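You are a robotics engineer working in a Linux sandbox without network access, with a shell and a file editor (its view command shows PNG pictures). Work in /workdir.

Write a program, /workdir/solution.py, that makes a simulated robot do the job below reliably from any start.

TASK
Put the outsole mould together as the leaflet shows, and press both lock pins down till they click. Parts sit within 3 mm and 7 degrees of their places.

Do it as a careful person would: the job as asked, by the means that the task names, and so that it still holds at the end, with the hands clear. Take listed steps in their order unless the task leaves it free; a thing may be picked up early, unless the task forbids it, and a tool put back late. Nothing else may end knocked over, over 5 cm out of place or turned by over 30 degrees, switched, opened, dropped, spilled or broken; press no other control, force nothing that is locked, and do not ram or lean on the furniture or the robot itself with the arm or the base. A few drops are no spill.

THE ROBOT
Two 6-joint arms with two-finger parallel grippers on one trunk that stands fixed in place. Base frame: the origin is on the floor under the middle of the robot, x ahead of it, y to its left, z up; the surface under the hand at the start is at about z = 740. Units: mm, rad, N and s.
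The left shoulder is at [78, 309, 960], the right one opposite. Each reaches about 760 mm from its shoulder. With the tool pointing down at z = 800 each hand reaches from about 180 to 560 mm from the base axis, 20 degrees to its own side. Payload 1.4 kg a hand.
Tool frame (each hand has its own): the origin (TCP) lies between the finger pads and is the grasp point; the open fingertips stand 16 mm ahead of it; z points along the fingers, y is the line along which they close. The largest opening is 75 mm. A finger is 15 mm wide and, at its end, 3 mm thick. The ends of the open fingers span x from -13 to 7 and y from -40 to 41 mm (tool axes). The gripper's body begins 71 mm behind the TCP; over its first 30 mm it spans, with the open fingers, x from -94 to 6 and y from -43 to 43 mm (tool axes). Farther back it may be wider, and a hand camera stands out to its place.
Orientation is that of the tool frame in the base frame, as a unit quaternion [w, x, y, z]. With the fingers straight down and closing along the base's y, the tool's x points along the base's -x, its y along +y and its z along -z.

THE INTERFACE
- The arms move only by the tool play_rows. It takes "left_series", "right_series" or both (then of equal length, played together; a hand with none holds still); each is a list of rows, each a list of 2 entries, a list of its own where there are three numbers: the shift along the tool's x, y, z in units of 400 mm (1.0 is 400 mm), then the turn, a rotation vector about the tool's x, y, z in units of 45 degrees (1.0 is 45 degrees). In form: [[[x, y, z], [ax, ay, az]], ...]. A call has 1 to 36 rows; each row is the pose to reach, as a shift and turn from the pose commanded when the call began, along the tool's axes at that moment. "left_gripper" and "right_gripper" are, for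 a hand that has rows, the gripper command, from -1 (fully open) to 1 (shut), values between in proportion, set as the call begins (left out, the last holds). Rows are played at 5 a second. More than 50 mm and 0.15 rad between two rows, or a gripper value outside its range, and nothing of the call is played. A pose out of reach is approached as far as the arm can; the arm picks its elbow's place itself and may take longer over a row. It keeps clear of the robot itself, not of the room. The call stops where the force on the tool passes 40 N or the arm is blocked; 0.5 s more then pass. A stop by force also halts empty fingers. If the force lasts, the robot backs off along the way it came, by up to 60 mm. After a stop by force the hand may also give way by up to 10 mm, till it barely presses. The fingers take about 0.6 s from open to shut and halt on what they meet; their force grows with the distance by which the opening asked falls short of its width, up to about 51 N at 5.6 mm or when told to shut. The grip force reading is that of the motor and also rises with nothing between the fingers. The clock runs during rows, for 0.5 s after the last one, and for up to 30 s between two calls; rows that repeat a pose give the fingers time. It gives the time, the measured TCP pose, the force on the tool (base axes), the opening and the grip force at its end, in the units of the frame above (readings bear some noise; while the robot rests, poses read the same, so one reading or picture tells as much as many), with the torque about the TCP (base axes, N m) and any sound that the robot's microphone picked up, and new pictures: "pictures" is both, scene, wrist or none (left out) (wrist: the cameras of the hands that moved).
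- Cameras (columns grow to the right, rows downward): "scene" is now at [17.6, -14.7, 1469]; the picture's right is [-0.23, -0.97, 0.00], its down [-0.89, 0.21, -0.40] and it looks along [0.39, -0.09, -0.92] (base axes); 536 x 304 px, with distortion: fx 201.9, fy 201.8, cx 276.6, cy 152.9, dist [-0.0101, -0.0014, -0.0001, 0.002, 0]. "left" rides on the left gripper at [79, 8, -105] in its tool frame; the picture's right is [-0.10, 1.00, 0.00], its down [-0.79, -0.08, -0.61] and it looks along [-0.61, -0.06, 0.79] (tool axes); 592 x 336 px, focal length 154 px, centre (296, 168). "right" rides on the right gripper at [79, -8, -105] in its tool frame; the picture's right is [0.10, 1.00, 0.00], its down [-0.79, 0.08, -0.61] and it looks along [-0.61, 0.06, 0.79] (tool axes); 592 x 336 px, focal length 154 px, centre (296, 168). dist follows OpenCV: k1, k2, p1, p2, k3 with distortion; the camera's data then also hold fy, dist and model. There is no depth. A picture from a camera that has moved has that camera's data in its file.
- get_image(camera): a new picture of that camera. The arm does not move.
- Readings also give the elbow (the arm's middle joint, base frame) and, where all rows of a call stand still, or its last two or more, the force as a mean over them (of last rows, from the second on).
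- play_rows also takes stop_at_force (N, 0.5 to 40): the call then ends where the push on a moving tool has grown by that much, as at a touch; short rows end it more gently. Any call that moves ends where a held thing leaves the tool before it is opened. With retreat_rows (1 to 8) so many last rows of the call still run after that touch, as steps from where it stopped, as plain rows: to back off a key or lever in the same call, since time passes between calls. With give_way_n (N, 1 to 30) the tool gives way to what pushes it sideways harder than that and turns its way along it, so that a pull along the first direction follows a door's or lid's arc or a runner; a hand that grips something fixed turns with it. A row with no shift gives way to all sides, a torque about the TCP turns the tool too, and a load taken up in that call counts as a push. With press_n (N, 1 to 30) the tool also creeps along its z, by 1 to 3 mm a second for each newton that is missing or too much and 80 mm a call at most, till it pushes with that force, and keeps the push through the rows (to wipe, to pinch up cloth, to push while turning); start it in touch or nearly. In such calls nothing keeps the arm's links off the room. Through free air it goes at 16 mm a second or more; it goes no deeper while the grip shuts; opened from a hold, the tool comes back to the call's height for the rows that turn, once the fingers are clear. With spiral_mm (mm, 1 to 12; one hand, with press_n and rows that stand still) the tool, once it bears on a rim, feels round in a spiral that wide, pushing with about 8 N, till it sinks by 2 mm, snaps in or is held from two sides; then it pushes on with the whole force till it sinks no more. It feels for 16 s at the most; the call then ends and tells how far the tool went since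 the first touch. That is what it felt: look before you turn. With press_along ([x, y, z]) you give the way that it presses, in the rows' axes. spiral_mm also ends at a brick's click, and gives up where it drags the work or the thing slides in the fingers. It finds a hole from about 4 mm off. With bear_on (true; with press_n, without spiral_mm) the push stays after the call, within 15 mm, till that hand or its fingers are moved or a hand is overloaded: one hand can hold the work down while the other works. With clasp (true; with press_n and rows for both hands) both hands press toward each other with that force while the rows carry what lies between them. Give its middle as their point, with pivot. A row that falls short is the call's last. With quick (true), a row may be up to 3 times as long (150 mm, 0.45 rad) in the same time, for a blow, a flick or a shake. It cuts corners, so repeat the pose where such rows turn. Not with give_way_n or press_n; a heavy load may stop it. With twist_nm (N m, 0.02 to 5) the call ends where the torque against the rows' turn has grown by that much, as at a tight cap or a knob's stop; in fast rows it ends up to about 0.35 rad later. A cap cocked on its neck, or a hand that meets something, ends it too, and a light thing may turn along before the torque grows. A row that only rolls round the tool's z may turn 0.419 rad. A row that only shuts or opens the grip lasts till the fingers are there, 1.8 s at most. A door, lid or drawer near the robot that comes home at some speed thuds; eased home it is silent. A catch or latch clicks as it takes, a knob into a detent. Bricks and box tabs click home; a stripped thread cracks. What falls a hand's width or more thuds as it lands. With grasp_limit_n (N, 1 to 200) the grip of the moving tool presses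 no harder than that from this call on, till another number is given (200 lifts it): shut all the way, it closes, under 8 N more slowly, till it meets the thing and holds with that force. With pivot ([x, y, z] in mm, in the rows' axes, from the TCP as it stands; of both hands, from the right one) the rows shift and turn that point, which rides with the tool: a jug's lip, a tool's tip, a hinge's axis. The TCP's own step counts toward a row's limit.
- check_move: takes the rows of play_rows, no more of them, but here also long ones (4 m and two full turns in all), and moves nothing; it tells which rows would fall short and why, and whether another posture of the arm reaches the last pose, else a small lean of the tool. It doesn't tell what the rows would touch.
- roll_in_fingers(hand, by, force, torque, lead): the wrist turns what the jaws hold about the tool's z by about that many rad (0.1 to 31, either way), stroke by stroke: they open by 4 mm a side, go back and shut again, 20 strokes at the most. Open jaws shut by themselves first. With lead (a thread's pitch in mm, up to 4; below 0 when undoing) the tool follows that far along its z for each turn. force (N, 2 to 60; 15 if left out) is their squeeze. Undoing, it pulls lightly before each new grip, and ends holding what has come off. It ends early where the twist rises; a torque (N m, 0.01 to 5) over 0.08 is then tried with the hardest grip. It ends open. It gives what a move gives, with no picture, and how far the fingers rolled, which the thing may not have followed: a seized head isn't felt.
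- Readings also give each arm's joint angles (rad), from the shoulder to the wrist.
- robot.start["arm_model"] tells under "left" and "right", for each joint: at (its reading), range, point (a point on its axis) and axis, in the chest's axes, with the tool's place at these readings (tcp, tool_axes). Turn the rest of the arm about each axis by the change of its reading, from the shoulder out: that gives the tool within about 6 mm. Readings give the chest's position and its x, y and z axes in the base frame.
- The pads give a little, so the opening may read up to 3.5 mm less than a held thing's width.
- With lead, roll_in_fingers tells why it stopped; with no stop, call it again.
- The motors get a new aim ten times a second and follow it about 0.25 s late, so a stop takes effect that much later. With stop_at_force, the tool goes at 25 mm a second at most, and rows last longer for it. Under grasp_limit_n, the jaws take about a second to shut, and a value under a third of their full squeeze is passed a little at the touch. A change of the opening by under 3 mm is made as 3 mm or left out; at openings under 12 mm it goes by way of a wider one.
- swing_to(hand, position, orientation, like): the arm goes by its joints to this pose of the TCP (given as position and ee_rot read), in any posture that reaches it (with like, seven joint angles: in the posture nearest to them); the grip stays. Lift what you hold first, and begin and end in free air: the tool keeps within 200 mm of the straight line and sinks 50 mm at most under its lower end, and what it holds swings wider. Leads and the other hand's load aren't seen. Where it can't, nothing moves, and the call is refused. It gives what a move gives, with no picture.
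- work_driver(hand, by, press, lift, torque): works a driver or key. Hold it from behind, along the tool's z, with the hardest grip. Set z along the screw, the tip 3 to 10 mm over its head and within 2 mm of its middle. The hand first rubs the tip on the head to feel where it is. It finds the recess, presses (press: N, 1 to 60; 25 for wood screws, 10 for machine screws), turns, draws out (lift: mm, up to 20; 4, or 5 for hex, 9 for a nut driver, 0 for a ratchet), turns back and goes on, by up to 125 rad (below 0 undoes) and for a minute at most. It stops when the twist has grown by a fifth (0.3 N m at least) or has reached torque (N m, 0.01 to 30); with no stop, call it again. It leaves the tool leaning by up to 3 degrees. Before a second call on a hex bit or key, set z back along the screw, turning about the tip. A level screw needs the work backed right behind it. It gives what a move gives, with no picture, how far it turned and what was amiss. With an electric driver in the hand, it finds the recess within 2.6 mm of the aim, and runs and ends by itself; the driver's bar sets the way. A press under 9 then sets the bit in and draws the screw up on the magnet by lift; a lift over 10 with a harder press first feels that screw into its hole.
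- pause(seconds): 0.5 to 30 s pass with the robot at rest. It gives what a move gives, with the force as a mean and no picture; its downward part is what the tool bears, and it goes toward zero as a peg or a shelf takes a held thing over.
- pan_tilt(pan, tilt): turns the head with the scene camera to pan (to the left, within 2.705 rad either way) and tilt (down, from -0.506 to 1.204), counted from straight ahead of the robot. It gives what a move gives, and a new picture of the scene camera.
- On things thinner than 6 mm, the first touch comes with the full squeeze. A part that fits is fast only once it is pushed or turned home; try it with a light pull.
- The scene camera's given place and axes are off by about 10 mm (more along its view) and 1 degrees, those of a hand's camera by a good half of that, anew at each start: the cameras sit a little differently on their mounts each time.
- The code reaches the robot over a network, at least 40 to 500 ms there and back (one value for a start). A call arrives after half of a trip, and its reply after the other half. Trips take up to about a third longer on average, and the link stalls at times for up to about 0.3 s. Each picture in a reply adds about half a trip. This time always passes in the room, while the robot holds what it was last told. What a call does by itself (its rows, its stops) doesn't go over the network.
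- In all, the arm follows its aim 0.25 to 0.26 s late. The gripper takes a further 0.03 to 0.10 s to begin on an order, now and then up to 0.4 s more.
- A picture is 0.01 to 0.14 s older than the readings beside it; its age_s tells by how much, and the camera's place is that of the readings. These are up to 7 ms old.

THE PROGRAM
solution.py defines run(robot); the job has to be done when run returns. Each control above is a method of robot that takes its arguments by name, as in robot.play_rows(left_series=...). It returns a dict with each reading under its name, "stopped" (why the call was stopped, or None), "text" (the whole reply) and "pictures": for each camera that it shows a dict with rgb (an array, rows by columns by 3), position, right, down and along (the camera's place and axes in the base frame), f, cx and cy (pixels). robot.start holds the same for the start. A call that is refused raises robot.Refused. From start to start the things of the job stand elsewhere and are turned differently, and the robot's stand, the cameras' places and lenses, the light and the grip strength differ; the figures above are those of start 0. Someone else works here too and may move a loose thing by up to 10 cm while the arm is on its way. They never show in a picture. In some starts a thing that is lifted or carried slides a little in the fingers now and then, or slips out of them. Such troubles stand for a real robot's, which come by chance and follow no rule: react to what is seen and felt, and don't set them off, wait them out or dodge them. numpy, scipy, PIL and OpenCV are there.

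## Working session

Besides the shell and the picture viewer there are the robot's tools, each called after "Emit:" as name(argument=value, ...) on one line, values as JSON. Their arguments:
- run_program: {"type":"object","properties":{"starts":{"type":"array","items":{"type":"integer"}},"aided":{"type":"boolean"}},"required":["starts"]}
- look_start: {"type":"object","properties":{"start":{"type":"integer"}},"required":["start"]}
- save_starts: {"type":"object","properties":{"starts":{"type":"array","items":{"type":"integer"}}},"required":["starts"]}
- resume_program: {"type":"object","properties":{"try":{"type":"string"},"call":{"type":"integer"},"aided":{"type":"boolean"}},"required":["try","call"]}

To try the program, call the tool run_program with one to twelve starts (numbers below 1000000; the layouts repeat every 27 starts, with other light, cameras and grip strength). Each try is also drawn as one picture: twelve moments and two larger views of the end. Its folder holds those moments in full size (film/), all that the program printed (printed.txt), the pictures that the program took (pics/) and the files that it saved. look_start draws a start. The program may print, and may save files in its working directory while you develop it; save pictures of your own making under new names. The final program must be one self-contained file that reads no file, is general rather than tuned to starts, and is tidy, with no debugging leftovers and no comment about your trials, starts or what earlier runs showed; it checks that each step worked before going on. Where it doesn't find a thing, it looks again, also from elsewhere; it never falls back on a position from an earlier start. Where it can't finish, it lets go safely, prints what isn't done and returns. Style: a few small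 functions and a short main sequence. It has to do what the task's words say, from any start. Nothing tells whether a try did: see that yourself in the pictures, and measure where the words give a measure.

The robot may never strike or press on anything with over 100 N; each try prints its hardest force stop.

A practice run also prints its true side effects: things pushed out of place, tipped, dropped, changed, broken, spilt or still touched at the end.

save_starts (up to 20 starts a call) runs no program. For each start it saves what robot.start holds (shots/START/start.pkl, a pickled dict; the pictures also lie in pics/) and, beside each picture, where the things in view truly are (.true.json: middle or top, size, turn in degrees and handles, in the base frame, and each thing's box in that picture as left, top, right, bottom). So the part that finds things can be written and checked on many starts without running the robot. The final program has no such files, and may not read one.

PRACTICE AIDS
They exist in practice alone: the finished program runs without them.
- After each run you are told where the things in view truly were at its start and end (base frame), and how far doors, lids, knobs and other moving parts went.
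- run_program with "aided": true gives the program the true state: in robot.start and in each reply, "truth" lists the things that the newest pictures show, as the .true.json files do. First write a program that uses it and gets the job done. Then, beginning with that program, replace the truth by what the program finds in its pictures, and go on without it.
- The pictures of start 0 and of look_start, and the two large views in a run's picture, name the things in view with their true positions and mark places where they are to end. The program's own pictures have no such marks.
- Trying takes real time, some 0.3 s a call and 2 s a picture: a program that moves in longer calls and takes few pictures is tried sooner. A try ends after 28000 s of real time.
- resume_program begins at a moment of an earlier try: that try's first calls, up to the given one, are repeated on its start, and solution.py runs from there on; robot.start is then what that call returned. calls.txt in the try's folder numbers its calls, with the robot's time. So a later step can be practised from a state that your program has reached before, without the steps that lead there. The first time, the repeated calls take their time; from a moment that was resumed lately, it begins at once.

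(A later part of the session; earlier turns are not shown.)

```bash
cd /workdir && awk -F'[][]' '$2>=957 && $2<=1045' runs/090_start31/out.txt | grep -v "glide err\|urge lag" | cut -c1-200; ls -la --time-style=full-iso runs/090_start*/out.txt | cut -c30-
```

```text
[957] look l [-73. -69. 96.] inn [0. -0.6 -0.9] bas61 rac100 ven0 bus93 fra7 lid63 loc36 q3 -0.2 | 
[957]  recognise [-57. -50. 28.] vent@26:0.81 vent@1:0.72 vent@-179:0.50 -> vent [-52.3 -36.6 34.6] yaw -105.0 up [-14.8 -55.3] 
[957] == plan vent [-54.6 -36.8 33. ] yaw -108.4 up [-10.5 -55.1] | r c22.2 w13 p33/-46 y78/-136 o25 tilt0.03 -> vent [59. 1. 51.] 1.0s
[960] look r [-59. -59. 85.] inn [1. 0.6 0.4] bas95 rac85 bus97 gui84 gui100 fra23 lid82 loc67 loc60 ven72 q3 -0.1 | 
[965] look r [-57. -64. 61.] inn [-0.4 0.2 0.3] bas93 rac89 ven0 bus73 gui58 fra43 lid83 loc51 ven76 q3 -0.0 | 
[967] look r [-56. -63. 47.] inn [0.7 -0. -0.4] bas95 rac84 ven0 bus95 gui83 fra52 lid86 loc47 ven80 q3 0.0 | 
[970]  grip 0 moved [0.5 0. -0.1] w 11.3 T [-55.7 -63.4 46.5]
[971] look r [-56. -63. 47.] inn [-0.2 -0. 0.1] bas94 rac89 ven0 gui75 fra55 lid83 loc53 q3 0.0 | vent [-55.2 -35. 32.9] up [-1.2 -56.7] yaw 87.4 
[973] look r [-56. -63. 77.] inn [-0.3 -0.1 0.3] bas96 rac92 bus93 gui76 gui78 fra38 lid80 loc57 loc60 ven64 q3 -0.0 | vent [-55.4 -35. 63.7] up [-0.9 -56.7] yaw 89.0 
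[973] == slid [1.2 -0. 1.6] [-0.1 0.5 -0.3] vent [-55.5 -35.1 61.8] up [-0.9 -56.6] yaw 89.0 
[973] == thread
[976] == watch [(array([-153., -31., 171.]), 47, 359, 37, 60)]
[977] look l [-153. -32. 169.] inn [-0.1 0.2 -0.5] bas77 ven29 bus84 fra3 lid44 loc33 q3 -0.1 | vent [58.2 -0.9 78.7] up [0.3 -0.9] yaw -134.6 
[978] look r [51. -11. 106.] inn [0. -0.9 -1.6] bas60 rac95 bus64 gui100 fra46 lid43 loc93 ven94 q3 -0.1 | vent [57.1 -3.2 76.1] up [1.4 1.1] yaw -134.5 
[978] == slid [-1.3 -0.3 -1.3] [-0.3 -2.1 -0.4] vent [57.1 -3.2 76.1] up [1.4 1.1] yaw -134.5 
[983]  creep 4 [0.3 0.3 0. ] vent [59.5 1.3 63.8] up [0.1 -1.4] yaw -134.8 0.4,-0.7,62 -0.2,1.3,64 0.3,0.3,63
[984] look l [-152. -33. 168.] inn [0.3 0. 0.1] bas77 ven20 bus81 fra4 lid48 loc37 q3 -0.1 | vent [59.5 1.3 63.9] up [0.1 -1.4] yaw -134.9 
[985] look r [53. -8. 93.] inn [-0. -0.3 -0.3] bas62 rac100 bus66 gui99 fra35 lid46 loc88 ven96 q3 -0.1 | vent [59.5 0.6 62.8] up [0.4 -0.9] yaw -134.9 
[985] == steered vent [59.5 0.6 62.8] up [0.4 -0.9] yaw -134.9 
[993]  creep 8 [-0.4 0.1 0.3] vent [59. 0.9 51.3] up [0.2 -1.5] yaw -134.7 0.6,0.8,62 1.3,-0.9,59F0.5 1.7,-1.0,56 0.4,0.3,55 0.6,0.0,54 0.5,0.2,53 -0.4,0.1,51
[993] == caught vent [59. 0.9 51.3] up [0.2 -1.5] yaw -134.7 
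[994]  grip 19.3 moved [0.3 0.1 0. ] w 19.4 T [52.6 -7.8 81. ] leads [-4 -18 -8 -6 -9 -6 2 12 8 4 6 4]
[997] look l [-153. -33. 167.] inn [-0.3 -0.5 -0.6] bas78 ven18 bus83 fra4 lid46 loc40 q3 -0.1 | 
[998] look r [53. -8. 112.] inn [-0.2 0.1 0. ] bas56 rac94 bus89 gui100 fra58 lid39 loc98 ven94 q3 -0.1 | 
[1002] look r [37. 8. 113.] inn [0.8 1. 1.5] bas87 rac73 ven0 bus78 gui54 gui86 fra13 lid45 loc82 loc60 ven94 q3 -0.5 | 
[1002] == seated True vent [57.8 0.5 52.2] yaw -134.4 up [-0.4 -1.2] 
[1002] ===== done vent [58.8 0.8 50.7] yaw 0.0 up [-0. -1.1] 
[1004] look r [-56. -6. 134.] inn [0.3 -0.4 -0.8] bas98 rac88 ven0 bus98 gui85 fra4 lid56 loc44 ven81 q3 -0.2 | 
[1007] look l [-76. -8. 137.] inn [-0. 0.5 0.9] bas63 ven0 bus90 gui73 fra4 lid41 loc31 ven59 q3 -0.3 | 
[1009] look l [-58. 8. 114.] inn [0.4 0.1 0.1] bas69 ven0 bus86 gui90 gui34 fra2 lid43 loc38 loc35 ven28 q3 -0.3 | 
[1009] == seated False vent [-65.8 5.7 50.6] yaw -0.2 up [-0. -0.8] 
[1009] ===== 12 vent t 2144.4
[1011] look l [-322. -173. 93.] inn [-1.1 0. 0.1] bas60 rac79 fra38 lid25 ven0 q3 0.9 | 
[1013] look l [-325. -136. 96.] inn [1.1 0. 0.4] bas59 rac70 fra17 lid56 ven0 q3 0.9 | 
[1016] look r [-63. 2. 122.] inn [-0.4 0.5 1.1] bas96 rac80 bus74 gui79 lid41 loc39 ven0 q3 -0.5 | 
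[1018] look r [-219. -147. 131.] inn [0.1 0.3 0.4] bas99 rac90 gui82 fra39 lid82 loc30 q3 -0.2 | 
[1021] look l [-400. -172. 173.] inn [0.2 0.2 -0.4] bas73 rac89 fra2 lid47 q3 0.1 | 
[1023] look l [-381. 16. 153.] inn [-1. -0.2 0.6] bas87 rac87 fra15 lid55 q3 -0.2 | 
[1025] look l [-230. 9. 136.] inn [-0.2 -0.6 -0.2] bas68 rac77 bus89 gui82 fra8 lid51 loc36 q3 0.0 | 
[1027] look l [-119. -192. 170.] inn [1. 0.3 -0.2] bas84 rac86 fra8 lid50 q3 -0.1 | 
[1030] look r [222. -143. 174.] inn [-0.5 -0.6 -0.7] bas97 fra5 lid77 q3 -0.1 | 
[1032] look r [358. -104. 164.] inn [0.3 0. 0.2] bas94 fra18 lid69 q3 0.0 | 
[1034] look r [274. 28. 151.] inn [-0.8 0. -1. ] bas85 gui10 fra11 lid54 loc38 ven85 q3 -0.3 | 
[1036] look r [168. 30. 137.] inn [-0.6 0.5 0.8] bas85 fra8 lid51 loc62 q3 -0.6 | 
[1036]  recognise [53. 54. 28.] vent@-99:0.66 vent@-15:0.65 vent@-118:0.64 -> vent [38.5 55.2 34.6] yaw 0.0 up [57.3 0. ] 
[1036] == no plan vent [38.5 53.5 34. ] yaw -1.7 up [56.1 3.2] 
[1036] == drag vent [38.5 53.5 34. ] yaw -1.7 up [56.1 3.2] 
[1036] TROUBLE no hand can reach the vent
[1036] == recover 75.1
[1039] == no plan vent [38.5 53.5 34. ] yaw -1.7 up [56.1 3.2] 
[1039] == drag vent [38.5 53.5 34. ] yaw -1.7 up [56.1 3.2] 
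[1039] TROUBLE no hand can reach the vent
[1039] == recover 75.1
[1042] == no plan vent [38.5 53.5 34. ] yaw -1.7 up [56.1 3.2] 
[1042] == drag vent [38.5 53.5 34. ] yaw -1.7 up [56.1 3.2] 
[1042] TROUBLE no hand can reach the vent
[1042] == recover 75.1
[1045] == no plan vent [38.5 53.5 34. ] yaw -1.7 up [56.1 3.2] 
[1045] == drag vent [38.5 53.5 34. ] yaw -1.7 up [56.1 3.2] 
[1045] TROUBLE no hand can reach the vent
[1045] == recover 75.1
0 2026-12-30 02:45:54.267632113 +0000 runs/090_start20/out.txt
5 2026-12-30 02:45:56.303632199 +0000 runs/090_start21/out.txt
9 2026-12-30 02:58:34.319664171 +0000 runs/090_start22/out.txt
2 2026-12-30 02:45:53.243632070 +0000 runs/090_start23/out.txt
9 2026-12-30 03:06:48.335685008 +0000 runs/090_start24/out.txt
6 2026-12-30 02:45:53.407632077 +0000 runs/090_start25/out.txt
9 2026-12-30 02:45:47.843631842 +0000 runs/090_start26/out.txt
0 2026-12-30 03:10:13.907693679 +0000 runs/090_start31/out.txt
7 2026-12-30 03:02:07.715673172 +0000 runs/090_start33/out.txt
1 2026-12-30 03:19:41.811717632 +0000 runs/090_start57/out.txt
```

View /workdir/runs/090_start31/film.png

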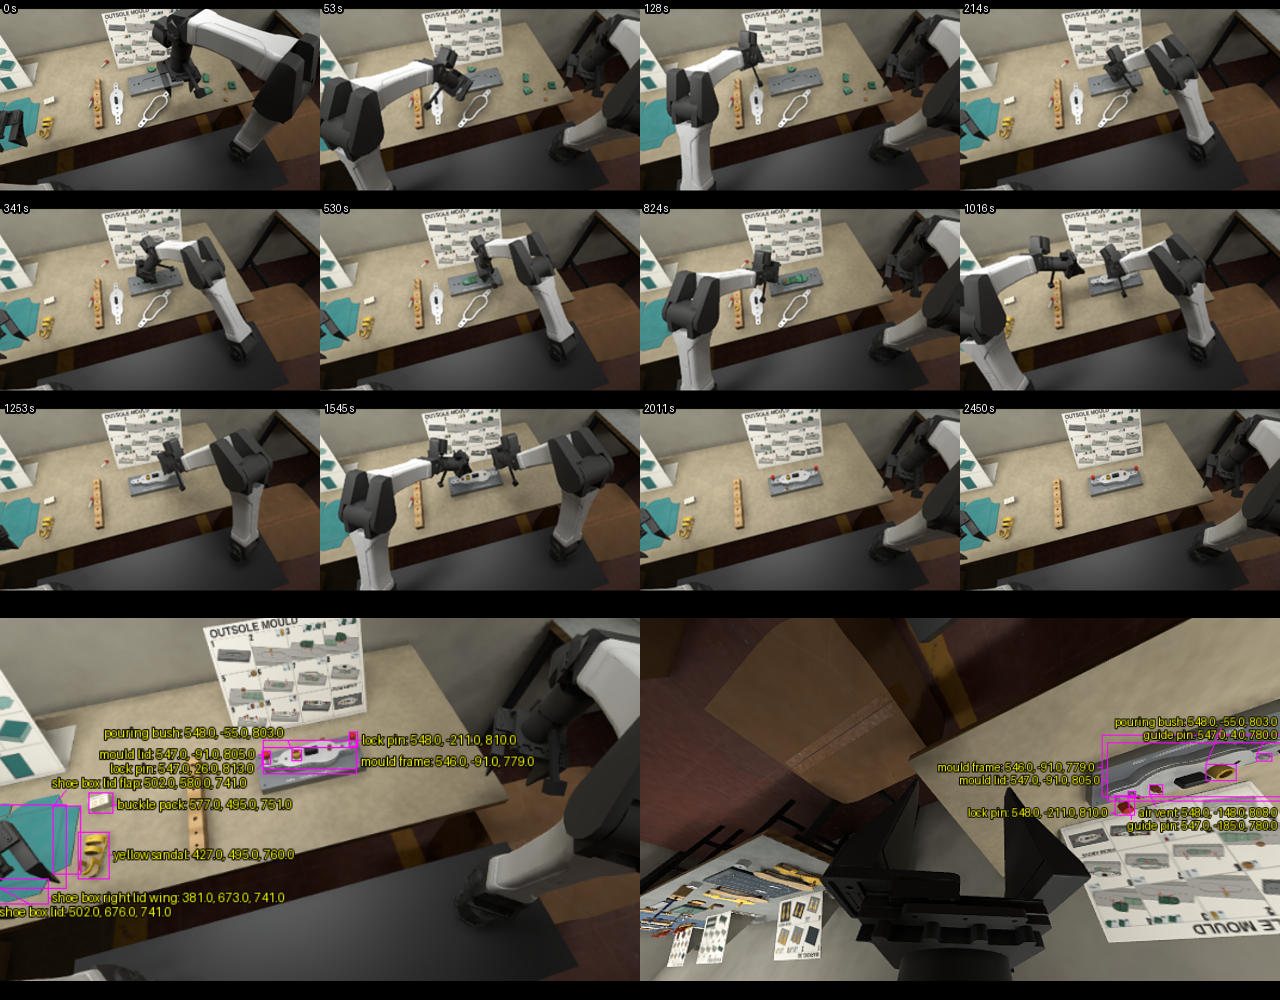

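```bash
cd /workdir; ls; wc -l src/*.py; for s in 20 21 23 25 26; do echo == $s; ls runs/090_start$s | head -5; tail -3 runs/090_start$s/out.txt | cut -c1-200; done; free -m; df -h . | tail -1
```

```text
__pycache__
an.py
cal1.py
cal2.py
cal3.py
ch.py
core.py
cr.py
d1.txt
d2.txt
dev
dims.py
dry.py
e.py
ed.py
fing.py
fitbase.py
gp.py
hop.py
jl.py
kin.py
kin2.py
kk.py
launch.py
lg.sh
lq.sh
mk.sh
mont.py
ortho.py
p1.py
p2.py
p3.py
p4.py
p5.py
p6.py
par.sh
pics
pl.py
rect.py
replay.py
res.py
res2.py
res3.py
rp.py
runs
shots
sn.py
solution.py
src
src_bak1
src_bak10
src_bak11
src_bak12
src_bak2
src_bak3
src_bak4
src_bak5
src_bak6
src_bak7
src_bak8
src_bak9
start0
t1.py
t10.py
t11.py
t12.py
t13.py
t14.py
t15.py
t16.py
t17.py
t18.py
t19.py
t2.py
t20.py
t21.py
t22.py
t23.py
t24.py
t25.py
t26.py
t27.py
t28.py
t29.py
t3.py
t30.py
t4.py
t5.py
t6.py
t7.py
t8.py
t9.py
t_bl.py
t_blk.py
t_blk2.py
t_body.py
t_body2.py
t_c.py
t_c2.py
t_c3.py
t_cap.py
t_cap2.py
t_drag.py
t_far.py
t_flex.py
t_flip.py
t_flip2.py
t_gap.py
t_land.py
t_lid.py
t_lid2.py
t_meet.py
t_pk.py
t_pr.py
t_pr2.py
t_refit.py
t_rel.py
t_sl.py
t_st.py
tf.py
tl.py
tr.py
trk.py
v
   150 src/10_geometry.py
   178 src/20_shapes.py
   209 src/30_vision.py
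   285 src/40_filter.py
   243 src/50_arm.py
   312 src/60_cell.py
   207 src/70_plan.py
   511 src/80_skills.py
    29 src/90_main.py
  2124 total
== 20
o0025.jpg
o0027.jpg
o0029.jpg
o0032.jpg
o0034.jpg
[772] ===== 14 lock pin t 1862.3
[775] look l [-438. -91. 61.] inn [1. 0.4 -0.8] rac89 q3 -0.2 | 
[775]  recognise [-413. -138. 0.] lock pin@6:0.65 lock pin@-159:0.49 lock pin@118:0.44 -> lock pin [-394.8 -188.3 10.1] yaw 110.0 up [-19.6 53.8] 
== 21
o0025.jpg
o0027.jpg
o0029.jpg
o0031.jpg
o0034.jpg
[751]  glide err [-0.2 -0.7 -2.1] [-0.4 0.2 -0. ] F [1. -1.3 -2.6] T [-38.9 -3. 108. ]
[753] look r [36. -100. 153.] inn [0.1 0.2 -0.4] bas82 rac65 bus73 gui83 fra2 lid65 q3 0.6 | 
[754] look l [-40. -2. 108.] inn [-1.3 0.7 0.5] bas71 bus86 gui34 fra8 lid51 q3 -0.5 | 
== 23
log.pkl
o0025.jpg
o0027.jpg
o0029.jpg
o0031.jpg
[783] == seated True vent [57.4 -1.2 50.8] yaw -0.3 up [-0.1 -0.7] 
[786] look l [-40. 14. 104.] inn [0.2 -0.7 -0.8] bas79 ven96 bus100 gui75 fra4 lid33 loc87 q3 -0.4 | 
[786] == seated True vent [-65.8 -0.8 51. ] yaw 0.0 up [-0.1 -0.9] 
== 25
o0025.jpg
o0027.jpg
o0030.jpg
o0032.jpg
o0034.jpg
[740] look r [196. -180. 45.] inn [-0.1 -0.1 -0.8] q3 -0.1 | 
[740]  recognise [211. -208. 0.] lock pin@65:0.66 lock pin@-26:0.50 lock pin@-28:0.41 -> lock pin [258.4 -231.1 10.1] yaw 155.0 up [-51.9 24.2] 
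[740] == plan lock pin [258.2 -231.4 10.1] yaw -25.0 up [-51.1 26. ] | r c7.8 w20 p-35/56 y153/136 o32 tilt-0.00 -> lock pin [-119. -0. 43.] 0.4s
== 26
o0025.jpg
o0027.jpg
o0029.jpg
o0031.jpg
o0034.jpg
[771]  glide err [0.6 -1.1 -0.4] [-0.1 -0. 0.1] F [-0. -0.1 -1. ] T [-8.6 -168.5 109.6]
[773] look r [26. -154. 70.] inn [1.1 1. 0.7] bas89 rac72 ven59 bus82 gui64 fra14 lid67 loc59 q3 0.8 | 
[773]  recognise [90. -187. 0.] lock pin@126:0.67 lock pin@133:0.64 lock pin@54:0.62 -> lock pin [130.8 -148.5 10.1] yaw -130.0 up [-36.8 -43.9] 
               total        used        free      shared  buff/cache   available
Mem:            3984         420        3010          13         837        3564
Swap:              0           0           0
/dev/vda        252G   26G   56G  32% /
```

```bash
cd /workdir; cat src/80_skills.py
```

```text
# ---------------------------------------------------------------- picking and fitting

# A seat is a place on another part. The part meets it entry mm higher up. half is half the width of
# what goes in, or below zero that of a hole which goes over a peg. Along x, apart points away from a
# neighbour, and snug to the end of the pocket against which the part is to lie; it may be lowered short
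# of its place by so many mm. A lock pin's place is where its lock stops it until it is pressed.
Seat = collections.namedtuple('Seat', 'name on place entry half apart snug short', defaults=(0, 0, 0))
SEATS = [
    Seat('stamp', 'base', (*STAMP_AT, 15.5), 7.5, 5.6),
    Seat('arch', 'base', (np.mean(PLATE_X['arch']), 0, POCKET_FLOOR), 13.5, -6.8),
    Seat('heel', 'base', (np.mean(PLATE_X['heel']), 0, POCKET_FLOOR), 5, 22, apart=-1, snug=-1),
    Seat('toe', 'base', (np.mean(PLATE_X['toe']), 0, POCKET_FLOOR), 5, 28, snug=1, short=4),
    Seat('ball', 'base', (np.mean(PLATE_X['ball']), 0, POCKET_FLOOR), 5, 28, apart=1),
    Seat('filler', 'heel', (0, 0, 16), 8, -3.2, snug=-1),
    Seat('guide pin', 'base', (GUIDE_X, 0, 12), 16, 4.9),
    Seat('guide pin', 'base', (-GUIDE_X, 0, 12), 16, 4.9),
    Seat('frame', 'base', (0, 0, BASE_TOP), 40, -5.6),
    Seat('lid', 'base', (0, 0, 50), 18, -5.6),
    Seat('bush', 'lid', (BUSH_X, 0, 0.5), 7.5, 4.8),
    Seat('vent', 'lid', (VENT_X[1], 0, 0.5), 7.5, 3.1),
    Seat('vent', 'lid', (VENT_X[0], 0, 0.5), 7.5, 3.1),
    Seat('lock pin', 'lid', (LOCK_X, 0, -7), 15, 3.4),
    Seat('lock pin', 'lid', (-LOCK_X, 0, -7), 15, 3.4)]
STOPPED_TIP, LOCKED_TIP = 35, 16
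ALONG_X, ALONG_Y = np.eye(3)[:2]
AT_GRIP = np.array([0.5, 0.4, 0.3, 0.7 * DEG, 0.7 * DEG, 2 * DEG])
IN_HAND = np.array([0.1, 0.1, 0.1, 0.3 * DEG, 0.1 * DEG, 0.2 * DEG])
AT_RELEASE = np.array([1.5, 1.5, 2, 2.5 * DEG, 2.5 * DEG, 1.5 * DEG])
IN_SEAT = np.array([0.6, 0.6, 0.2, 0.003, 0.003, 0.006])
IN_PLAY = np.array([1, 1, 0.1, 0.002, 0.002, 0.008])
PUSH = 3.5


def entering(seat, goal, way, lean, shift):
    """The pose of a part that leans towards a way with its low edge at the seat's mouth, shifted from there."""
    pivot = goal[:3, 3] + seat.half * way + seat.entry * UP
    return pose(pivot + shift, rotation(np.cross(UP, way) * lean)) @ pose(-pivot) @ raised(goal, seat.entry)


def view_line(tool):
    """The level direction in which the hand's camera looks."""
    return unit(np.cross(tool[:3, 1], UP))


class Fitter(Cell):
    """Picks parts up and fits them."""

    def __init__(self, robot):
        super().__init__(robot)
        self.fitted, self.locked, self.origin = {}, set(), None

    def place_of(self, seat):
        return self.named(seat.on)[0].pose @ pose(seat.place)

    def goal_of(self, seat, stance):
        return pose(self.place_of(seat)[:3, 3] - seat.short * seat.snug * ALONG_X, stance[:3, :3])

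    def loosen(self):
        """Allows for the play that the lid, with all that is in it, has on the guide pins."""
        for seat, thing in self.fitted.items():
            if 'lid' in (seat.name, seat.on):
                self.doubt(thing, IN_PLAY)

    def home_in(self, arm, target, tolerance, looks=3):
        """Moves and looks until the tool stands this near to the pose that target gives."""
        def miss():
            return norm(twist_between(arm.tool(), target())[:3] * (1, 1, 0.4))

        for _ in range(looks):
            for _ in range(4):
                arm.glide(target())
                if miss() < tolerance or miss() > 9:
                    break
            self.look(arm)
            if miss() < tolerance + 0.5:
                break
        if miss() > 6:
            raise Trouble(f'something is in the way of the {arm.name} hand')

    def pick(self, thing, hold):
        arm, turn = hold.arm, inverse(thing.pose) @ hold.start

        def tool(height):
            return raised(thing.pose @ turn @ hold.grip, height)

        doubted = thing in self.suspects
        self.travel(arm, tool(35), hold.opening)
        view = self.look(arm)
        if thing.name in self.fallen and thing.name in ('vent', 'bush'):
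            self.check_ends(view, thing)
        if 0 <= view.shares[thing] < 0.25:
            self.suspects.add(thing)
            self.fallen |= {thing.name} if doubted else set()
            raise Trouble(f'the {thing.name} is not where it was')
        self.home_in(arm, lambda: tool(18), 1.5)
        self.home_in(arm, lambda: tool(0), 1.2, 2)
        arm.squeeze()
        if abs(arm.width + 1 - hold.width) > 4 or arm.width < EMPTY:
            arm.grip(max(arm.width + 10, hold.opening))
            self.doubt(thing, AT_RELEASE)
            raise Trouble(f'the {thing.name} is not between the fingers')
        thing.pose = self.origin = thing.pose @ turn
        self.hand_over(thing, arm)
        off = thing.pose @ hold.grip
        thing.pose = pose((0, -off[1, 3], 0)) @ thing.pose
        self.doubt(thing, AT_GRIP * (1 + 6 * norm(turn[:2, 2])))
        self.look(arm)
        arm.glide(raised(arm.tool(), 30))
        self.check_load(arm)

    def check_ends(self, view, thing):
        """Sees whether a part that fell has its head at the other end, which shows only from the side."""
        axis, head = thing.pose[:3, 2], thing.prisms[0]
        if abs(axis @ unit(thing.pose[:3, 3] - view.camera[:3, 3])) < 0.7:
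            flips = [thing.pose @ pose(UP * (head.top + end), rot_x(math.pi)) for end in (0, head.bottom)]
            self.reconsider(view, thing, [(flip, ABOUT) for flip in flips], max(view.shares[thing] + 0.25, 0.5))
        if axis @ thing.pose[:3, 2] < 0:
            self.suspects.discard(thing)
            raise Trouble(f'the {thing.name} lies the other way round')

    def check_load(self, arm):
        """Sees from each camera at hand whether the held part has slid down or swung between the pads."""
        thing = arm.load
        slide = np.r_[-arm.tool()[2, :3], 0, 0, 0]
        swing = carried_twist(pose((0, 0, 10)), thing.pose) @ (0, 0, 0, 0, (2 if self.watchers else 0.5) * DEG, 0)
        slip = np.c_[0.4 * slide, swing, np.diag(IN_HAND)]
        self.doubt(thing, slip)
        view = self.picture((self.watchers or [arm])[0])
        if 0 <= self.look(view.arm, view).shares[thing] < 0.75:
            guesses = [(nudged(thing.pose, far * slide), 4 * slip) for far in (0, -5, 5, 10)]
            self.reconsider(view, thing, guesses + [(thing.pose, 12 * slip)], 0.42 + 0.72 * view.shares[thing])
        if self.watchers:
            self.look(arm)

    def ways_in(self, arm, seat, goal, line, full):
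        """The ways along a line in which the held part may be drawn into a seat, best first, each with its lean."""
        grip, found = inverse(arm.load.pose), []

        def cost(way, lean):
            tools = np.array([entering(seat, goal, way, lean, way * along - 2 * UP) @ grip for along in (-8, 3)])
            return arm.strain(tools).max() - 5 * min(hand_clearance(tools, {arm.width}, self.standing()), 0)

        for way in (line, -line):
            options = [(cost(way, full * share) + 12 * (1 - share), way, full * share) for share in (1, 0.7, 0.4)]
            found.append(min(options, key=lambda option: option[0]))
        found.sort(key=lambda option: option[0])
        return [option[1:] for option in found if option[0] <= found[0][0] + 8]

    def hover(self, arm, tool, watched):
        """Brings the held part close over its seat; tool gives the pose for a height over the seat's mouth."""
        self.loosen()
        if norm(twist_between(arm.tool(), tool(12))[:2]) > 25:
            self.travel(arm, tool(28))
            self.check_load(arm)
        if watched:
            self.watch(arm)
        arm.glide(tool(13))
        arm.settle_aim()
        self.check_load(arm)
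        self.home_in(arm, lambda: tool(3), 1, 2)

    def slip_between(self, arm, seat, stance, shift, attempt):
        """Tips the held plate, slides it down along one neighbour, and rights it between the two."""
        slot = seat._replace(entry=arm.load.prisms[0].top, half=arm.load.extent[0])
        sides = sorted(self.ways_in(arm, slot, stance, ALONG_X, 12 * DEG), key=lambda option: option[0][0])
        side, tip = sides[attempt // 2 % len(sides)]

        def tool(gap, up, lean=tip):
            where = entering(slot, self.goal_of(seat, stance), side, lean, shift - gap * side + up * UP)
            return where @ inverse(arm.load.pose)

        self.hover(arm, lambda up: tool(5, up), attempt)
        arm.creep(tool(5, -4), 1.5, (2, 3, 0.8))
        push = 1.5 * side - 2 * UP
        arm.urge([(tool(1, -6), 0 * UP, 4), (tool(-1, -9), push, 5), (tool(-1, -9, 0), push, 7)])

    def feel_in(self, arm, seat, stance, way, lean, aside, attempt):
        """Leans the held part, draws its low edge over the seat until it catches, and rights it."""
        back, apart = -min(abs(seat.half) + 3.5, 8), seat.apart * ALONG_X

        def tool(along, up, leaning=1, gap=0):
            shift = way * along + np.cross(UP, way) * aside + UP * up + apart * gap
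            return entering(seat, self.goal_of(seat, stance), way, lean * leaning, shift) @ inverse(arm.load.pose)

        if seat.name == 'ball':
            self.slip_between(arm, seat, stance, back * way, attempt)
        else:
            self.hover(arm, lambda up: tool(back, up, gap=4), attempt or seat.name == 'lid')
        down, drag = -PUSH * UP - 1.5 * apart, 0.6 * PUSH * way
        arm.urge([(tool(back, 2), -apart, 2 + 2 * abs(seat.apart)), (tool(back, -1), down, 3),
                  (tool(3, -2), down + drag, 12)])
        arm.urge([(arm.tool(), down + drag, 1), (tool(0, -3, 0), down + 0.5 * drag, 5),
                  (tool(0, -5, 0), -PUSH * UP, 3)])

    def sink(self, arm, seat, goal):
        """Pushes the held part down into its seat, rocking it where it sticks; tells whether it went in."""
        thing = arm.load

        def offset():
            return thing.where()[:3, 3] - goal[:3, 3]

        def tool(shift, turn=0):
            return pose(shift) @ goal @ pose(axes=rot_z(turn)) @ inverse(thing.pose)

        for _ in range(8):
            height = offset()[2]
            if norm(offset()[:2]) > 9 or height < 0.5:
                break
            arm.urge([(arm.tool(), -PUSH * UP, 1), (tool(UP * max(height - 12, -2)), -PUSH * UP, 6)])
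            if offset()[2] > max(height - 3, 1):
                height = offset()[2]
                rocking = [(tool(1.5 * way + UP * (height - 1), way[0] * DEG), 2.5 * (way - UP), 4)
                           for way in (ALONG_Y, -ALONG_Y, ALONG_X, -ALONG_X)]
                arm.urge(rocking + [(tool(UP * (height - 3)), -PUSH * UP, 4)])
                if offset()[2] > height - 3:
                    break
        arm.settle_aim()
        self.check_load(arm)
        return norm(offset()[:2]) < 9 and offset()[2] < max(seat.entry - 10, seat.entry / 2)

    @staticmethod
    def push_snug(arm, seat):
        """Slides the held part to the end of its seat, with the fingertips raised over the pocket's rim."""
        lift = np.clip(BASE_TOP + 2.5 - moved(arm.tool(), FINGER_CORNERS)[:, 2].min(), 0, 2.5)
        arm.creep(raised(arm.tool(), lift), 1.5, (4, 4, 0.8))
        snug = pose((3 + seat.short) * seat.snug * ALONG_X) @ arm.tool()
        arm.urge([(arm.tool(), 0 * UP, 1), (snug, seat.snug * (1 + seat.short / 4) * ALONG_X, 4 + seat.short)])
        arm.settle_aim()

    def insert(self, arm, seat, stance):
        """Feels the held part into its seat; the other hand watches the lid, and any part that missed once.

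        Into a round seat it is drawn along the camera's view, in which places are least well known.
        """
        line = view_line(stance @ inverse(arm.load.pose)) if seat.name in (*ROUND, 'arch') else ALONG_Y
        lean = math.copysign(min(12 * DEG, 1.75 / abs(seat.half)), seat.half)
        asides = (0, 0, 0, 0) if seat.name in ('heel', 'ball') else (0, 0, 0, 1.5, -1.5, -1.5, 1.5)
        for attempt, aside in enumerate(asides):
            ways = self.ways_in(arm, seat, stance, line, lean)
            self.feel_in(arm, seat, stance, *ways[attempt % len(ways)], aside, attempt)
            if self.sink(arm, seat, self.goal_of(seat, stance)):
                break
            arm.glide(raised(arm.tool(), self.place_of(seat)[2, 3] + seat.entry + 13 - arm.load.where()[2, 3]))
        else:
            raise Trouble(f'the {seat.name} does not go in')
        if seat.snug:
            self.push_snug(arm, seat)
        if seat.name == 'lid':
            self.steer(arm, lambda: raised(self.place_of(seat), 3))
            self.set_down(arm, self.place_of(seat), 2)

    def steer(self, arm, target):
        """Moves and looks until the held part stands in the pose that target gives."""
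        thing = arm.load
        for _ in range(3):
            arm.glide(target() @ inverse(thing.pose), 4)
            arm.creep(target() @ inverse(thing.pose), 2.5, (0.9, 0.9, 2.5))
            self.check_load(arm)
            miss = twist_between(thing.where(), target())
            if norm(miss[:2]) < 1.5 and norm(miss[3:5]) < 2 * DEG:
                break

    def set_down(self, arm, where, push):
        """Lowers the held part straight down to a pose; gives the height over it at which it was held up."""
        return -arm.creep(where @ inverse(arm.load.pose), push, (9, 9, 0.6))[2]

    def thread(self, arm, seat, stance):
        """Lowers a part upright into its hole in the lid."""
        def over_hole(height):
            return pose((*self.place_of(seat)[:2, 3], LID_TOP + height), stance[:3, :3])

        self.loosen()
        self.travel(arm, over_hole(22) @ inverse(arm.load.pose))
        self.watch(arm)
        self.check_load(arm)
        for _ in range(4):
            self.steer(arm, lambda: over_hole(5))
            if self.set_down(arm, over_hole(-7), 3) < 2.5:
                break
            self.loosen()
        else:
            raise Trouble(f'the {seat.name} does not go in')
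        if seat.name == 'lock pin':
            self.centre_lid(arm, seat, stance)

    def centre_lid(self, arm, seat, stance):
        """Shifts the lid by the lock pin that stands in it, until its hole is over the one in the base.

        The lock snatches the falling pin into line, and a lid that is jerked along throws its vents out.
        """
        for _ in range(7):
            self.loosen()
            self.check_load(arm)
            off = ((self.place_of(seat) + arm.load.where())[:2, 3]) / 2 - seat.place[:2]
            if norm(off) < 0.55:
                break
            where = pose((*(seat.place[:2] - 0.4 * unit(off)), LID_TOP - 7), stance[:3, :3])
            arm.creep(where @ inverse(arm.load.pose), 2.5, (0.55, 0.55, 2))

    def put_down(self, arm, where):
        def tool(height):
            return raised(where, height) @ inverse(arm.load.pose)

        self.travel(arm, tool(20))
        arm.settle_aim()
        self.check_load(arm)
        arm.urge([(tool(0), np.zeros(3), 5), (tool(-1.5), -1.5 * UP, 3)])
        arm.settle_aim()

    def release(self, arm):
        thing = arm.load
        self.hand_over(thing, None)
        arm.grip(min(arm.width + 8, OPEN))
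        self.doubt(thing, AT_RELEASE)
        arm.glide(raised(arm.tool(), 30))
        arm.settle_aim()
        views = [self.look(eye) for eye in (*self.watchers, arm)]
        self.eyes.append((views[-1].camera[:3, 3], thing.top()))
        if 0 <= max(view.shares[thing] for view in views) < 0.3:
            self.fallen.add(thing.name)
            self.suspects.add(thing)

    def recover(self):
        """Gets the working hand empty and clear after a step that failed."""
        arm, thing = self.arm, self.arm.load
        arm.read(arm.robot.pause(seconds=1))
        if thing and arm.width < EMPTY:
            self.hand_over(thing, None)
            self.fallen.add(thing.name)
            self.forget(thing)
        arm.settle_aim()
        arm.glide(raised(arm.tool(), max(110 - arm.tool()[2, 3], 10)))
        if arm.load:
            rest = pose(axes=thing.where()[:3, :3])
            rest = pose(axes=rot_z(heading(rest))) if rest[2, 2] > 0.8 else rest
            spots = list(free_spots(self, thing, raised(rest, -moved(rest, thing.corners)[:, 2].min())))
            spots = [self.origin] if moved(self.origin, thing.corners)[:, 2].min() < 5 else spots
            if not spots:
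                raise Trouble(f'there is no room to put the {thing.name} down')
            self.put_down(arm, min(spots, key=lambda where: arm.strain(where @ inverse(thing.pose))))
            self.release(arm)
            if thing.name in self.fallen:
                self.suspects.add(thing)

    def attempt(self, step, *arguments):
        """Gives the result of a step, or None, with the hand empty and clear again, if it fails."""
        with contextlib.suppress(Trouble):
            return step(*arguments)
        self.arm.failures.append(self.arm.angles)
        for _ in range(2):
            with contextlib.suppress(Trouble):
                return self.recover()
        return self.recover()

    def plan(self, thing, seat):
        """The hold for the next leg of a part's way to a seat; a like seat or the table may serve for a new grip."""
        start, goal = Site(self, thing, thing.pose), Site(self, thing, self.place_of(seat), seat)
        hold = first_hold(start, [], goal)
        if not hold or hold.cost > 12:
            twins = [Site(self, thing, self.place_of(twin), twin) for twin in SEATS if twin.name == seat.name
                     and twin is not seat and twin not in self.fitted and seat.name in RACK_SEATS]
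            hold = first_hold(start, twins, goal)
            if not hold or seat.name not in RACK_SEATS:
                spots = free_spots(self, thing, rests(thing.name)[0])
                hold = first_hold(start, [Site(self, thing, where) for where in spots], goal)
        return hold

    def drag(self, thing):
        """Presses the side of the shut fingertips on a part that no hand can take, and draws it to a better place."""
        def tool(end, height):
            return raised(thing.pose @ end, height)

        arm, shift, *ends = best_stroke(self, thing)
        first, last = inverse(thing.pose) @ ends
        self.travel(arm, tool(first, 25), 0)
        self.look(arm)
        self.home_in(arm, lambda: tool(first, 6), 2)
        down, along = -5 * UP, 2 * unit(shift)
        arm.urge([(tool(first, -2), 0 * UP, 4), (tool(first, -3), down, 3), (tool(last, -3), down + along, 22)])
        arm.settle_aim()
        arm.glide(raised(arm.tool(), 25))
        thing.pose = pose(0.7 * shift) @ thing.pose

    def is_seated(self, thing, seat):
        """Tells whether a part lies in its seat; where it seems not to, it is looked at from further sides."""
        wide, high, askew = (5, 5.5, 10 * DEG) if thing.name == 'lock pin' else (3.2, 2.2, 6 * DEG)
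        self.loosen()
        for _ in range(3):
            self.doubt(thing, ABOUT)
            view = self.look_at(thing.top(), 130 + thing.extent[0] / 2)
            self.reconsider(view, thing, [(self.place_of(seat), ABOUT)], max(view.shares[thing] + 0.1, 0.3))
            twist = twist_between(self.place_of(seat), thing.pose)
            upright = thing.pose[2, 2] > math.cos(askew) and (thing.name in ROUND or abs(twist[5]) < askew)
            if view.shares[thing] > 0.2 and norm(twist[:2]) < wide and twist[2] < high and upright:
                return True
        return False

    def press(self, seat):
        """Presses a lock pin with the shut fingers, as upright as the reach allows; tells whether it clicked."""
        def tool(axes, over, tip):
            return pose((*over[:2], tip + pin.prisms[0].top) - axes @ FINGERTIP, axes)

        pin, options = self.fitted[seat], []
        for arm, pitch in itertools.product(self.arms, range(10, 50, 2)):
            axes = hand_axes(arm.bearing(pin.top()), pitch * DEG)
            options.append((arm.strain(tool(axes, seat.place, 60)) + 1.5 * pitch, arm, axes))
        _, arm, axes = min(options, key=lambda option: option[0])
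        self.travel(arm, tool(axes, seat.place, 62), 0)
        arm.settle_aim()
        self.doubt(pin, 2 * ABOUT)
        self.look(arm)
        self.home_in(arm, lambda: tool(axes, (pin.top() + seat.place) / 2, pin.pose[2, 3] + 8), 1)
        arm.heard = ''
        with contextlib.suppress(Trouble):
            arm.urge([(tool(axes, (pin.top() + seat.place) / 2, pin.pose[2, 3] - 1), 0 * UP, 5)])
            arm.bear_down(tool(axes, seat.place, STOPPED_TIP))
        arm.settle_aim()
        arm.glide(tool(axes, seat.place, 55))
        pin.pose = pose((*seat.place[:2], LOCKED_TIP if arm.heard_click() else STOPPED_TIP))
        return arm.heard_click()

    def loose(self, names):
        return [thing for thing in self.things if thing.name in names and thing not in self.fitted.values()]

    def search_seats(self, name):
        """Looks whether a part that fell has gone into a seat for its kind, in the rack or in the mould."""
        for where in self.rack_places(name) + [self.place_of(seat) for seat in SEATS if seat.name == name]:
            if name in self.missing and all(norm((thing.pose - where)[:2, 3]) > 10 for thing in self.named(name)):
                thing = self.add(name, where, IN_RACK)
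                if self.look_at(thing.top(), 140 + thing.extent[0] / 2).shares[thing] > 0.45:
                    self.missing.remove(name)
                else:
                    self.remove(thing)

    def locate(self, seat):
        """Finds the part for a seat afresh, as it may have been moved or mistaken for a like one."""
        def nearest():
            return min(self.loose([seat.name]), key=lambda thing: norm(thing.pose[:2, 3] - self.place_of(seat)[:2, 3]))

        doubtful, wanted = set(self.suspects), [seat.name]
        if self.loose([seat.name]) and seat.name not in RACK_SEATS:
            doubtful.add(nearest())
        for thing in self.loose([seat.name for seat in SEATS]):
            on_table = moved(thing.pose, thing.corners)[:, 2].min() < 5
            if thing in doubtful and on_table or thing in self.suspects and thing.name == seat.name in self.fallen:
                self.forget(thing)
                wanted.append(thing.name)
        for _ in range(4):
            if seat.name in self.fallen:
                self.attempt(self.search_seats, seat.name)
            self.survey(wanted)
            if 'stamp' in self.missing:
                self.attempt(self.peek, 'stamp')
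            if self.loose([seat.name]):
                return nearest()
            wanted = [seat.name]
            for thing in self.loose(LOOSE['green'] if seat.name in LOOSE['green'] else []):
                self.forget(thing)
        raise Trouble(f'the {seat.name} is not to be found')

    def carry(self, thing, seat):
        """Takes a part to its seat, or one leg of the way."""
        hold = self.plan(thing, seat)
        if not hold:
            return self.drag(thing)
        self.pick(thing, hold)
        if hold.seat:
            (self.thread if seat.on == 'lid' else self.insert)(hold.arm, hold.seat, hold.goal)
        else:
            self.put_down(hold.arm, hold.goal)
        self.release(hold.arm)

    def accept(self, thing, seat):
        """Counts a part as fitted if it is seen to lie in its seat."""
        near = norm((thing.pose - self.place_of(seat))[:2, 3]) < 15
        if near and thing.pose[2, 2] > 0.8 and self.is_seated(thing, seat):
            self.fitted[seat] = thing
            if seat.name != 'lock pin':
                thing.pose = self.place_of(seat)
                self.doubt(thing, IN_SEAT, afresh=True)

    def bring(self, thing, seat):
        self.accept(thing, seat)
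        if seat not in self.fitted:
            self.carry(thing, seat)
            self.accept(thing, seat)

    def fit(self, seat):
        for arm in self.arms:
            arm.failures = []
        for _ in range(10):
            self.attempt(self.bring, self.locate(seat), seat)
            if seat in self.fitted:
                return
        raise Trouble(f'the {seat.name} is not in its place')

    def mend(self):
        """Looks whether the parts in the lid are still there, and puts back any that was shaken out."""
        for seat in SEATS:
            if seat.on == 'lid' and seat.name != 'lock pin' and not self.is_seated(self.fitted[seat], seat):
                self.fallen.add(seat.name)
                self.forget(self.fitted.pop(seat))
                self.fit(seat)

    def lock(self, seat):
        for _ in range(4):
            if self.attempt(self.press, seat):
                return self.locked.add(seat)
        raise Trouble('a lock pin does not click')
```

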